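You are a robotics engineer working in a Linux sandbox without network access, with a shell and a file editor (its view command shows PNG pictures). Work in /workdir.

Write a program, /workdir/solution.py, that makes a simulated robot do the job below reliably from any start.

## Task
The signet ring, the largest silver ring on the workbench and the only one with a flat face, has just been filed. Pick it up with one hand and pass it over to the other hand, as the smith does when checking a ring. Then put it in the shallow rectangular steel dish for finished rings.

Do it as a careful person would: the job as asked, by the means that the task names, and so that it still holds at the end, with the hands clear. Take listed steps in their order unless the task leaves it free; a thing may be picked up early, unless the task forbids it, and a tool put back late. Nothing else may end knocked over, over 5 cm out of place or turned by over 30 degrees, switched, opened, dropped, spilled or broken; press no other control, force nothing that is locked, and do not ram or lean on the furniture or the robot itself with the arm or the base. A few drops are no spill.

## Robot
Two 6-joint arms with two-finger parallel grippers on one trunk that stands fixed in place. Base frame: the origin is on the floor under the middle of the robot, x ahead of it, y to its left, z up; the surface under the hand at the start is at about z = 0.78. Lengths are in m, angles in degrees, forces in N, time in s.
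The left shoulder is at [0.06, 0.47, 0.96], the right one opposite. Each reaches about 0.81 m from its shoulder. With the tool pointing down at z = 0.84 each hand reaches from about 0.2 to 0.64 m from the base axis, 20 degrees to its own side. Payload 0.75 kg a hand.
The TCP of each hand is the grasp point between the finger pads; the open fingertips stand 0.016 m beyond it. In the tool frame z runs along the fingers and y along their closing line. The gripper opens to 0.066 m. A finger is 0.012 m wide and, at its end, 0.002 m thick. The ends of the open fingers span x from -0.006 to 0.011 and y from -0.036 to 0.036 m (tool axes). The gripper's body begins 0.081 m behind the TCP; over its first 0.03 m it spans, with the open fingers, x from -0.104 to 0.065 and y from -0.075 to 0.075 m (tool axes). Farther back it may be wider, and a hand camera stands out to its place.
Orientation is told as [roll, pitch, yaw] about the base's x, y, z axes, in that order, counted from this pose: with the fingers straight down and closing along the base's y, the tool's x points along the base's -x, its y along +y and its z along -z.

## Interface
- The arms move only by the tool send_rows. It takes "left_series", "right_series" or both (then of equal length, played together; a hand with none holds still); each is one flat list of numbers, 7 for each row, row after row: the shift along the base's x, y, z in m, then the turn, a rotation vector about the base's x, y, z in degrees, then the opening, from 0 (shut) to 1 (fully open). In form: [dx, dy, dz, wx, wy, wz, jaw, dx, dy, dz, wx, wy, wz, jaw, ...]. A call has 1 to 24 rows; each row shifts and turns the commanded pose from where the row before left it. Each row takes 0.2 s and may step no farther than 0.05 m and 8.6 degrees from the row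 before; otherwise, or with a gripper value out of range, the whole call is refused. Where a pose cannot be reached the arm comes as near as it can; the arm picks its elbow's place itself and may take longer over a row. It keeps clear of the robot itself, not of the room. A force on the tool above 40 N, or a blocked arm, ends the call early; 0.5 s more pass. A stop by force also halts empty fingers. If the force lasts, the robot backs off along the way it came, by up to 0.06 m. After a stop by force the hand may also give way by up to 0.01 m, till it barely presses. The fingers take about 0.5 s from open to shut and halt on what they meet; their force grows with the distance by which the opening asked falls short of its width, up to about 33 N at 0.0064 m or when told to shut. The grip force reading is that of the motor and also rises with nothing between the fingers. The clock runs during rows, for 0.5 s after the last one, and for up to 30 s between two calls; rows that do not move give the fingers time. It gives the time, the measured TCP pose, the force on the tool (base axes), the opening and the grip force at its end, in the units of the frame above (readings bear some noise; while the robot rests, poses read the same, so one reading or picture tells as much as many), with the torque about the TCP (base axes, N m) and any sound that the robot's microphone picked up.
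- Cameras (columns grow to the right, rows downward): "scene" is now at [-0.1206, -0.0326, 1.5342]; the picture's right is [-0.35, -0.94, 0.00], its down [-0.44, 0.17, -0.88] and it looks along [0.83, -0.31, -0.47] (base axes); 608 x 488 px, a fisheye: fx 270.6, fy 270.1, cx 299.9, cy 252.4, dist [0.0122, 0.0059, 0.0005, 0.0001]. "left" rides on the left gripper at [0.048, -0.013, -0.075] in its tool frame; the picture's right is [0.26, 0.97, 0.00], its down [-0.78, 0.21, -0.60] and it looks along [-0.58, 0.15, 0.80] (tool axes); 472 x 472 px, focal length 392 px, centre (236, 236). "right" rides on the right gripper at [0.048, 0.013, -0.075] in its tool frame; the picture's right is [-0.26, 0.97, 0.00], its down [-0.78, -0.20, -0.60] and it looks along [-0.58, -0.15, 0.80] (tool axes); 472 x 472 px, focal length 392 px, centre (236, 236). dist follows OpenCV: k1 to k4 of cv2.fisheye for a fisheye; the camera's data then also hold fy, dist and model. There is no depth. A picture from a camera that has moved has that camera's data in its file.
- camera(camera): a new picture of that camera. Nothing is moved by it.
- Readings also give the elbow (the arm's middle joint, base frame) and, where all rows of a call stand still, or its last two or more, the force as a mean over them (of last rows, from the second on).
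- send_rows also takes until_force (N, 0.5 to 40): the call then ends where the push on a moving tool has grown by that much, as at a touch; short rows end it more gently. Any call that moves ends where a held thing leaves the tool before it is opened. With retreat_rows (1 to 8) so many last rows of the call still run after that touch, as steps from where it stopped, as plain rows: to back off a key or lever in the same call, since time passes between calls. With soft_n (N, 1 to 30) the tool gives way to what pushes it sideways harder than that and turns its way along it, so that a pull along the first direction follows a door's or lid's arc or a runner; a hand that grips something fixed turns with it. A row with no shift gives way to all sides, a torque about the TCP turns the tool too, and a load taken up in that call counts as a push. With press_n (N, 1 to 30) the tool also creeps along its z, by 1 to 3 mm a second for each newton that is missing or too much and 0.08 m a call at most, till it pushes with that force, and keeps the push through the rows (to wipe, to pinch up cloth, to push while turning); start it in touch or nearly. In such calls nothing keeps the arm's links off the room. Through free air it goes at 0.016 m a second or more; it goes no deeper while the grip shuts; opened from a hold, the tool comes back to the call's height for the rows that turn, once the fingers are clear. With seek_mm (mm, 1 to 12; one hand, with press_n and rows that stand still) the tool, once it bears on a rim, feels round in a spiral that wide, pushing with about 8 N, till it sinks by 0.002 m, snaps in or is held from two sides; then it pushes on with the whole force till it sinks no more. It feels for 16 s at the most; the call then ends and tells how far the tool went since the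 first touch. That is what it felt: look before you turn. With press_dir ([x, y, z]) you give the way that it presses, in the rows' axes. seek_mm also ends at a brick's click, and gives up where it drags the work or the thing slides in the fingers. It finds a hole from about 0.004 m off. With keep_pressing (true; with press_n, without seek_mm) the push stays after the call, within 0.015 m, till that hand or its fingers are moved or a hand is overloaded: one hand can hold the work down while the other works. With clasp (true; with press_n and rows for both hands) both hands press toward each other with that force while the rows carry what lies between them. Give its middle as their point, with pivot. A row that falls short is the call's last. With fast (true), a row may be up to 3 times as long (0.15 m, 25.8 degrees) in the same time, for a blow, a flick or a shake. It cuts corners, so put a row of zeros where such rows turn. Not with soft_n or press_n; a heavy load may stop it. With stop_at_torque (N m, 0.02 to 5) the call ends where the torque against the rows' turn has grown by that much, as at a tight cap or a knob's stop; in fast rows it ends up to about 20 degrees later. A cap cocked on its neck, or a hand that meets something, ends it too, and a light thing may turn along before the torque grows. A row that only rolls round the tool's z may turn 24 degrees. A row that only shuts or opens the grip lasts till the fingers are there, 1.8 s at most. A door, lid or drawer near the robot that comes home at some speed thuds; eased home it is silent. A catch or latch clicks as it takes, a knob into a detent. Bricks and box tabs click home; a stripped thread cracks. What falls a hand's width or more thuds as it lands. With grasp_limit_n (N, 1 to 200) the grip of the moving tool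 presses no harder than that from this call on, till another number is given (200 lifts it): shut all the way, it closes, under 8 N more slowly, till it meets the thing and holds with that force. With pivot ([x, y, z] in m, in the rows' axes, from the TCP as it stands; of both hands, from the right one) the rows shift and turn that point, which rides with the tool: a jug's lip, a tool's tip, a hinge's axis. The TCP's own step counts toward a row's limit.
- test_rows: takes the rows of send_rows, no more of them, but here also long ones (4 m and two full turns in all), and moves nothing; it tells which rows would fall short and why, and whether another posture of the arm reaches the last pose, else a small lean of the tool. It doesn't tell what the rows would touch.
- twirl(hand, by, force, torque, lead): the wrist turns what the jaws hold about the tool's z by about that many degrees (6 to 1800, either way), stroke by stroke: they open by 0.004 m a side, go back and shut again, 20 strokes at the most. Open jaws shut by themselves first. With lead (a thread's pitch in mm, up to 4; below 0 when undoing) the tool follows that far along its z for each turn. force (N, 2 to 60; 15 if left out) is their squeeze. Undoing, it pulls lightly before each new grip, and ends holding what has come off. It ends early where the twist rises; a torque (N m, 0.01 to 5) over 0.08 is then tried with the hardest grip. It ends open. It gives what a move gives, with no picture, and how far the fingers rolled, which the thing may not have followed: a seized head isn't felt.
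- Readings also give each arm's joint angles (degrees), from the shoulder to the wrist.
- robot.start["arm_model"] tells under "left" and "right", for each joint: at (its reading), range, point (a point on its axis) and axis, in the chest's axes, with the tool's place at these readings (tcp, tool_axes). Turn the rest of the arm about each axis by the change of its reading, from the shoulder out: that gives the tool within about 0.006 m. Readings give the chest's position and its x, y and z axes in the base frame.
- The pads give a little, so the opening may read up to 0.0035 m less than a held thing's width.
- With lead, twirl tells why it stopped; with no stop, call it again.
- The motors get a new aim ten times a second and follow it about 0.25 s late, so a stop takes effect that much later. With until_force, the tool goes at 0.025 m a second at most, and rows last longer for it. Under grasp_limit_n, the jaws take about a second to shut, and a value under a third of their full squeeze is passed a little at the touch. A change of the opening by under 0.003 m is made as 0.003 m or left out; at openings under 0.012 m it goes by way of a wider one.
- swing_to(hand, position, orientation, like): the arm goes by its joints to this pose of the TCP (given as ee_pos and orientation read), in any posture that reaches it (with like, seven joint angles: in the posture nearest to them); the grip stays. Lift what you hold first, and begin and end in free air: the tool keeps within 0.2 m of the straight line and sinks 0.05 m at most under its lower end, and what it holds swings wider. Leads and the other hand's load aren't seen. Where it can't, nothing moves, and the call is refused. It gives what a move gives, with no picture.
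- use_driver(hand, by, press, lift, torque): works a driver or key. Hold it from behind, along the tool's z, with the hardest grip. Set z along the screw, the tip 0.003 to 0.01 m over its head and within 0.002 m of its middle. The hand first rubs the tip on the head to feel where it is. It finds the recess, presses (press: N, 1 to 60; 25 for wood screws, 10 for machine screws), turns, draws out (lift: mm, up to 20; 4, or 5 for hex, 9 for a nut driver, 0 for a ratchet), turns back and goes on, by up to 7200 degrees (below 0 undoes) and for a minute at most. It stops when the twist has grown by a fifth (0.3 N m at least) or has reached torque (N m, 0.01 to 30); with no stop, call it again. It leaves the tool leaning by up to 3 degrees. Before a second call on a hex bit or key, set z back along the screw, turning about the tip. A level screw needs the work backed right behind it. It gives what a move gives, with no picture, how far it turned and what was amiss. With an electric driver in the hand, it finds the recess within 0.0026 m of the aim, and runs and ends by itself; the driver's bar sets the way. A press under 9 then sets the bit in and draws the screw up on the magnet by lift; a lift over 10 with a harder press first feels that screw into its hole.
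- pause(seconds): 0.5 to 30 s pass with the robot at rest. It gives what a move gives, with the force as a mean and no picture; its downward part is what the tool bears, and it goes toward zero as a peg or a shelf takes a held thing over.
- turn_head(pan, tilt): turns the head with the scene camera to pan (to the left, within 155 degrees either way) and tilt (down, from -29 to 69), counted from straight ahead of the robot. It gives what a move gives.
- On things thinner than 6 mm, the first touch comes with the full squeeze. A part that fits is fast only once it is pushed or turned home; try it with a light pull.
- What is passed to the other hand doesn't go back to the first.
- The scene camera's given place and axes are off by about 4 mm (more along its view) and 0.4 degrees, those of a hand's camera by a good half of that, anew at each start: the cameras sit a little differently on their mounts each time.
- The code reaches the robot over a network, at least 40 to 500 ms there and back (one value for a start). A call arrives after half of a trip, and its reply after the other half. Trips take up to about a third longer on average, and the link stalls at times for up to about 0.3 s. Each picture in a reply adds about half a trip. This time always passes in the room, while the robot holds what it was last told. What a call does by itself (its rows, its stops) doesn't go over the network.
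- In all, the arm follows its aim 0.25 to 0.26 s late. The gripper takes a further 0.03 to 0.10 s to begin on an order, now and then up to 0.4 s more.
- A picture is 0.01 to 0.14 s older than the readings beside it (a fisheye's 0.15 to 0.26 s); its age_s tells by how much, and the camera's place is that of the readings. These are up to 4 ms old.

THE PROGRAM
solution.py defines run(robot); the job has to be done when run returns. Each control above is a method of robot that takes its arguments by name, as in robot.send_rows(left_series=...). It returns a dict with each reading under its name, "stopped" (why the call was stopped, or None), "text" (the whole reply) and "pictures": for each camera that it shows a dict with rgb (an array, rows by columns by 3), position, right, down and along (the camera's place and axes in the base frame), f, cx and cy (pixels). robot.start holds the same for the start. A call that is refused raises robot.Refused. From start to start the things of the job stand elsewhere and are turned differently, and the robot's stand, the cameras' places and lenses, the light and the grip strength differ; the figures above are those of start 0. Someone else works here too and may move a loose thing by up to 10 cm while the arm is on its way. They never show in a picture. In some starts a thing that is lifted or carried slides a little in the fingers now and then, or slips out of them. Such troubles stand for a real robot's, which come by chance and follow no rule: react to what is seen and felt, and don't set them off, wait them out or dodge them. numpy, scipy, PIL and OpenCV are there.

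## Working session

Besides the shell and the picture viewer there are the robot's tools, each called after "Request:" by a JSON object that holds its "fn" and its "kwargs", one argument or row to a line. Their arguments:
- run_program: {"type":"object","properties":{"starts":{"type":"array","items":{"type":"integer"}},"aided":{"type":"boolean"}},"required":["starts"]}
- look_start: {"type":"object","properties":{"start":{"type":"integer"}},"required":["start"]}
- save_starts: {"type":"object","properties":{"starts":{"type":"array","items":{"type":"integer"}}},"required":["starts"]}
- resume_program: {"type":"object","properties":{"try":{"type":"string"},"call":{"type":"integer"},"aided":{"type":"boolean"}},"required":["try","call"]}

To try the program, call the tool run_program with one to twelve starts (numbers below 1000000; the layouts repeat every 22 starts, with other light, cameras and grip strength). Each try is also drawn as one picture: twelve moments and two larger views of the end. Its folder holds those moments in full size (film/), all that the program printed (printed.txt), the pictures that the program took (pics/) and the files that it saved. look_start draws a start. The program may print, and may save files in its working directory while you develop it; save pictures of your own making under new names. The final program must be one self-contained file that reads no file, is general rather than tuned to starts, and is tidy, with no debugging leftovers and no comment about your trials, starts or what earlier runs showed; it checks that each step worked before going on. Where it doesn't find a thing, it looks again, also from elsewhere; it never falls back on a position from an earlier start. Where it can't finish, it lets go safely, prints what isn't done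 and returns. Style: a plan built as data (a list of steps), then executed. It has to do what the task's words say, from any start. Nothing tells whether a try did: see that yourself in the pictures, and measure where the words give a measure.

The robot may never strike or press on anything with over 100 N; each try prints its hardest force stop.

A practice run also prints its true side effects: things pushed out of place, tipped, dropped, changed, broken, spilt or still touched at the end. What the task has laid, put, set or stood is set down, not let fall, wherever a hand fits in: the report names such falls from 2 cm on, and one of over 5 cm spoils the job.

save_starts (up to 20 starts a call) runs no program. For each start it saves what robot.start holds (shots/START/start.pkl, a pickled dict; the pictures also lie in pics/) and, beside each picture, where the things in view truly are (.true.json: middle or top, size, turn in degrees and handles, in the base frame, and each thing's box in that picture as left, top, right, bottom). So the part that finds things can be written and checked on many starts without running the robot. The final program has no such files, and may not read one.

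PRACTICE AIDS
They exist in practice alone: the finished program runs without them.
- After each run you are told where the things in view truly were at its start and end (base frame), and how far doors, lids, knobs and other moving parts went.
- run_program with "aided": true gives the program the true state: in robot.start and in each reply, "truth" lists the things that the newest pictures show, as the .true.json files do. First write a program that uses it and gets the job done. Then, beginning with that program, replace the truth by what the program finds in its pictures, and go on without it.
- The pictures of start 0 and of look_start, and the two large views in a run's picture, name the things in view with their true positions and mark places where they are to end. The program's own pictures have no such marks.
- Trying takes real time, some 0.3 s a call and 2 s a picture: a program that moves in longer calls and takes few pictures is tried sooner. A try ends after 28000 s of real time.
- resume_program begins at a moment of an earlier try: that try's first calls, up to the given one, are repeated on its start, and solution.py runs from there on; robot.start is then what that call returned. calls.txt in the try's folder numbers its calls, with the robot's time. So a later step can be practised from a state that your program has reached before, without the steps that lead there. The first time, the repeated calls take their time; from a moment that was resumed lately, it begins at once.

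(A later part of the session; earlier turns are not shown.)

View /workdir/viz/a.png

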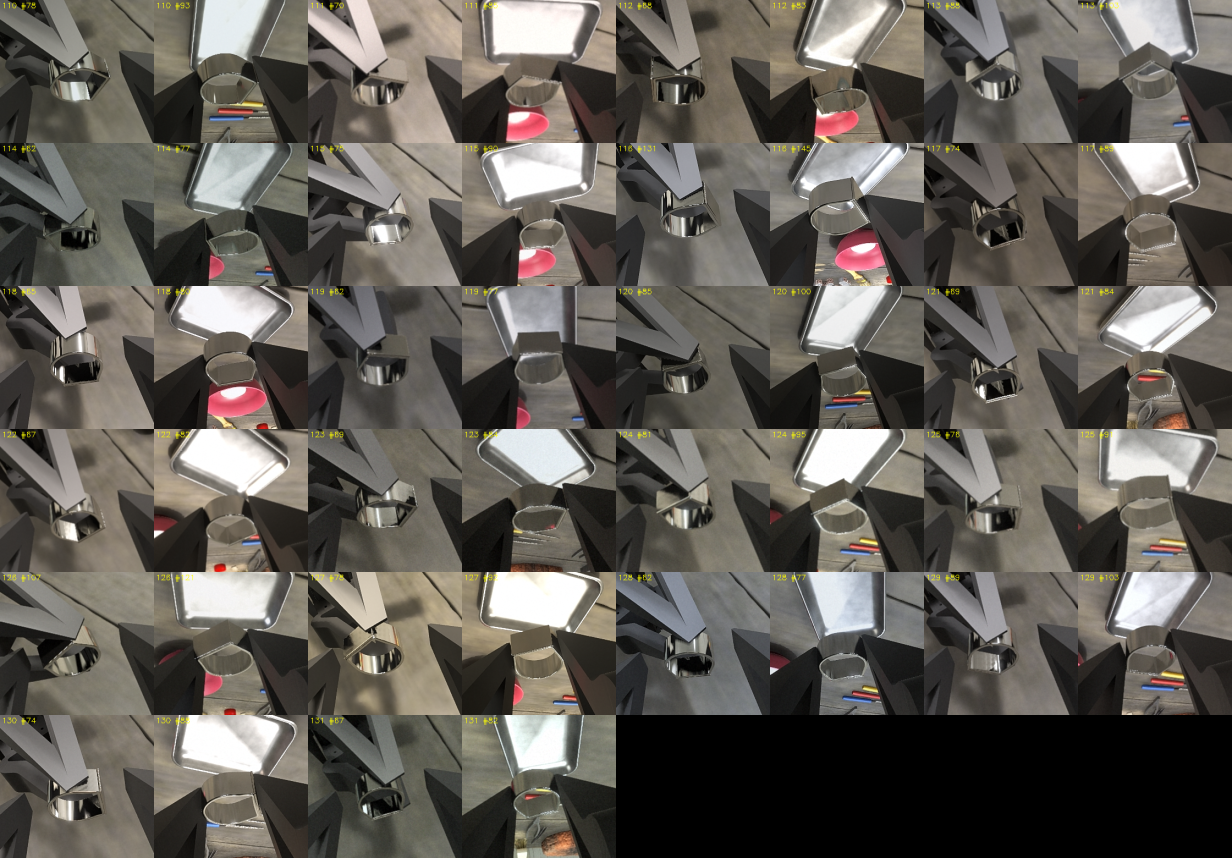

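View /workdir/viz/b.png

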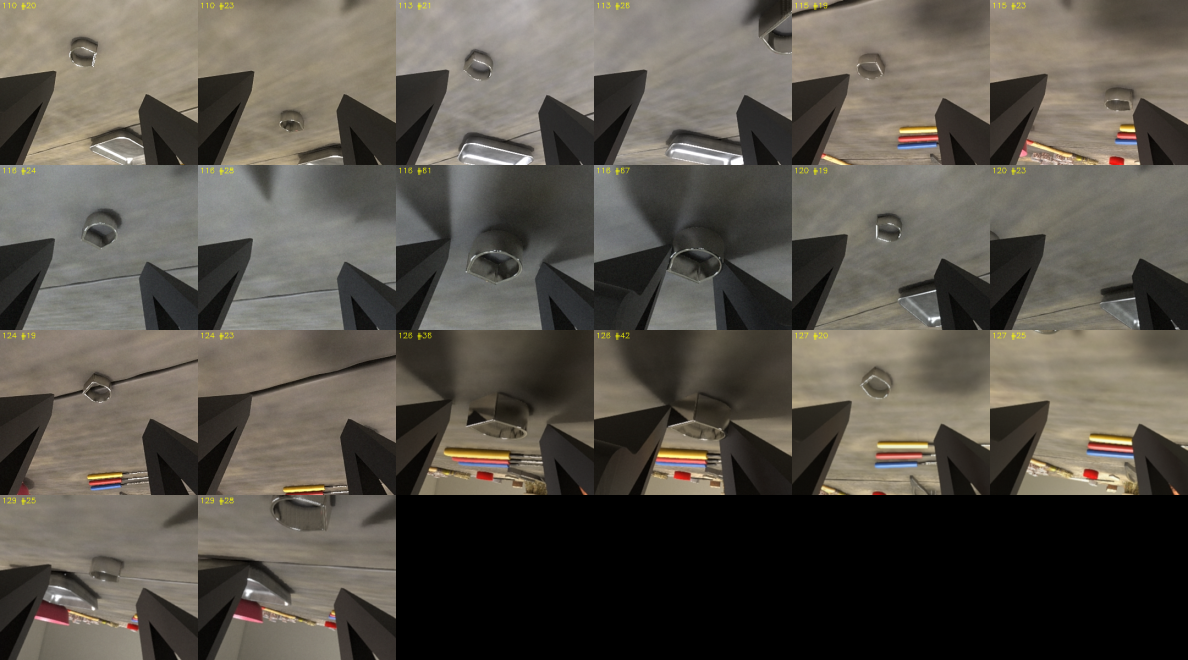

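```bash
cd /workdir; ls runs/036_start126; sed -n 26,40p runs/036_start126/calls.txt | tr '\n' ';'; cat > solution.py <<'E'
def run(robot):
    print(robot.start["stopped"], "|", robot.start["left_width"], robot.start["left_ee_pos"], "|", robot.start["text"][:160])
E
```

```text
calls.txt
film
film.png
pics
printed.txt
solution.py
26 75.3 s send_rows;27 76.4 s send_rows;28 76.7 s camera;29 81.9 s send_rows;30 83.4 s send_rows;31 84.8 s send_rows;32 86.1 s send_rows;33 86.4 s camera;34 91.3 s send_rows;35 93.1 s send_rows;36 96.3 s send_rows;37 97.6 s pause;38 97.8 s camera;39 101.7 s send_rows;40 103.1 s send_rows;
```

Request:
{"fn": "resume_program", "kwargs": {
  "try": "034_start116",
  "call": 53
}}

```text
start 116: the program ran to its end; ended at 126 s after 0 calls; force stops 0; side effects: none; picture: runs/037_start116/film.png
truly, at the start (base frame, m): steel dish middle [0.598, -0.243, 0.789], turned 157.0 degrees; ultrasonic bath plug middle [0.63, 0.738, 0.885], turned 0.0 degrees; ultrasonic bath cord middle [0.657, 0.67, 0.796]; white rinse bowl middle [0.625, 0.505, 0.805], turned 90.0 degrees; bath lid middle [0.781, 0.59, 0.908], turned to -0.0 degrees (shut 0.0, open 105.0); ultrasonic bath middle [0.78, 0.59, 0.842], turned 90.0 degrees
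truly, at the end (base frame, m): steel dish middle [0.598, -0.243, 0.789], turned 157.0 degrees; polishing mop middle [0.73, -0.483, 0.888], turned to -0.0 degrees (shut 0.0, open 360.0); scale middle [0.725, 0.36, 0.789], turned 90.0 degrees; white rinse bowl middle [0.625, 0.505, 0.805], turned 90.0 degrees; bench polisher middle [0.73, -0.62, 0.859], turned 90.0 degrees; square needle file middle [0.761, 0.054, 0.783], turned 88.0 degrees; flat needle file middle [0.805, 0.038, 0.783], turned 94.0 degrees; fine emery stick middle [0.796, -0.4, 0.783], turned 91.0 degrees
truly, parts that move: bath lid turns from 0 (shut) to 105 (open) degrees: -0 at the start, -0 to -0 on the way, -0 at the end; polishing mop turns from 0 (shut) to 360 (open) degrees: -0 at the start, -0 to -0 on the way, -0 at the end; flat-nose pliers handle turns from 0 (shut) to 28 (open) degrees: 0 at the start, 0 to 0 on the way, 0 at the end
stopped in row 6 (left hand): the held thing left the tool; the commanded pose is now the measured one | 0.0 [0.4282, 0.203, 0.8433] | t: 126.0
left_ee_pos: [0.4282, 0.203, 0.8433]
left_orientation: [-0.7, -25.2, -36.4]
left_contact_force: [4.0, -3.9, 1.3]
left_torque: [0.24, 0.25, -0.06]
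left_
```

Request:
{"fn": "resume_program", "kwargs": {
  "try": "036_start126",
  "call": 34
}}

```text
start 126: the program ran to its end; ended at 91 s after 0 calls; force stops 0; side effects: none; picture: runs/038_start126/film.png
truly, at the start (base frame, m): polished signet ring middle [0.679, 0.117, 0.786], turned -155.0 degrees; steel dish middle [0.613, -0.117, 0.789], turned -77.0 degrees
truly, at the end (base frame, m): polished signet ring middle [0.68, 0.118, 0.786], turned -153.0 degrees; steel dish middle [0.613, -0.117, 0.789], turned -77.0 degrees; square needle file middle [0.761, 0.104, 0.783], turned 88.0 degrees; round needle file middle [0.783, 0.096, 0.783], turned 91.0 degrees; flat needle file middle [0.805, 0.088, 0.783], turned 94.0 degrees; round-nose pliers handle middle [0.786, 0.261, 0.783], turned to 0.0 degrees (shut 0.0, open 28.0); round-nose pliers middle [0.779, 0.273, 0.784], turned -174.0 degrees; flat-nose pliers middle [0.9, 0.078, 0.784], turned -171.0 degrees; flat-nose pliers handle middle [0.9, 0.067, 0.783], turned to 0.0 degrees (shut 0.0, open 28.0); pink plastic bowl middle [0.745, -0.135, 0.8], turned 90.0 degrees; borax cake middle [0.745, -0.135, 0.794], turned 90.0 degrees; red bottle cap middle [0.93, -0.005, 0.786], turned 90.0 degrees; crucible shard middle [0.948, 0.036, 0.782], turned 90.0 degrees; scale middle [0.725, 0.41, 0.789], turned 90.0 degrees; soldering brick middle [0.969, 0.214, 0.798], turned 90.0 degrees; paintbrush middle [0.893, -0.112, 0.784], turned 33.0 degrees
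truly, parts that move: bath lid turns from 0 (shut) to 105 (open) degrees: -0 at the start, -0 to -0 on the way, -0 at the end; scale tare button slides from 0 (shut) to 2 (open) mm: -0 at the start, -0 to -0 on the way, -0 at the end; polishing mop turns from 0 (shut) to 360 (open) degrees: -0 at the start, -0 to -0 on the way, -0 at the end; round-nose pliers handle turns from 0 (shut) to 28 (open) degrees: 0 at the start, 0 to 0 on the way, 0 at the end; flat-nose pliers handle turns from 0 (shut) to 28 (open) degrees: 0 at the start, 0 to 0 on the way, 0 at the end
None | 0.044 [0.675, 0.1162, 0.8005] | t: 91.3
left_ee_pos: [0.675, 0.1162, 0.8005]
left_orientation: [-0.3, -45.3, -29.4]
left_contact_force: [-9.2, 5.4, 3.1]
left_mean force: [-9.88, 5.97, 3.87]
le
```

```bash
cd /workdir && cp final_a.py solution.py && cmp solution.py runs/036_start131/solution.py && echo "identical to the tested file" && python -c "
import runpy; g=runpy.run_path('solution.py'); print(callable(g['run']), [s.name for s in g['PLAN']])"; grep -nE "open\(|pickle|truth|imwrite|print\(" solution.py; grep -nE "#" solution.py | grep -v -- "-----" | sed -E 's/^([0-9]+):.*# /\1: /' ; grep -niE "trial|earlier run|start [0-9]|debug" solution.py | cut -c1-110
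```

```text
identical to the tested file
True ['get ready', 'find the dish', 'pick up the ring', 'hold the ring out', 'take it with the other hand', 'let go with the first hand', 'have it in the second hand', 'carry it to the dish', 'set it in the dish', 'see it lie in the dish', 'withdraw']
1111:            print("Not done:", ", ".join(names[index:]))
1113:        print(f"Could not {step.name}; going back to '{step.back_to}'.")
1115:    print("The ring has been passed over and lies in the dish.")
18: middle of the fingertips, in the tool frame
19: the third of the seven listed joints is fixed
20: half of each joint's dead band, degrees
23: straighter than this, friction reads as a force near the stop limit
24: degrees by which a hand leans outward at the bench
372: first steps of a fit about its own axes, in degrees
373: pixels by which the coarse search may miss an edge
612: The least scores with which a fit counts: for a thing found anew, seen again close by, or seen in a hand.
709: with which a hand goes for the ring
710: fingers that close farther have the ring by its ends, not across its band
728: the ring's pose in the tool frame while it is held
916: from the shoulder, over the bench
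927: searches in a row that found nothing
1009: nearer, for wrists that reach round from beyond it
205:        trials = position + np.outer(np.arange(0, 0.008, 0.001), unit((self.shoulder - position) * LEVEL))
206:        return next((trial for trial in trials if self.elbow_at(trial, rotation) > 0), position)
355:                for trial in (best + step, best - step):
356:                    trial_value = score(trial)
357:                    if trial_value > value:
358:                        best, value = trial, trial_value
```

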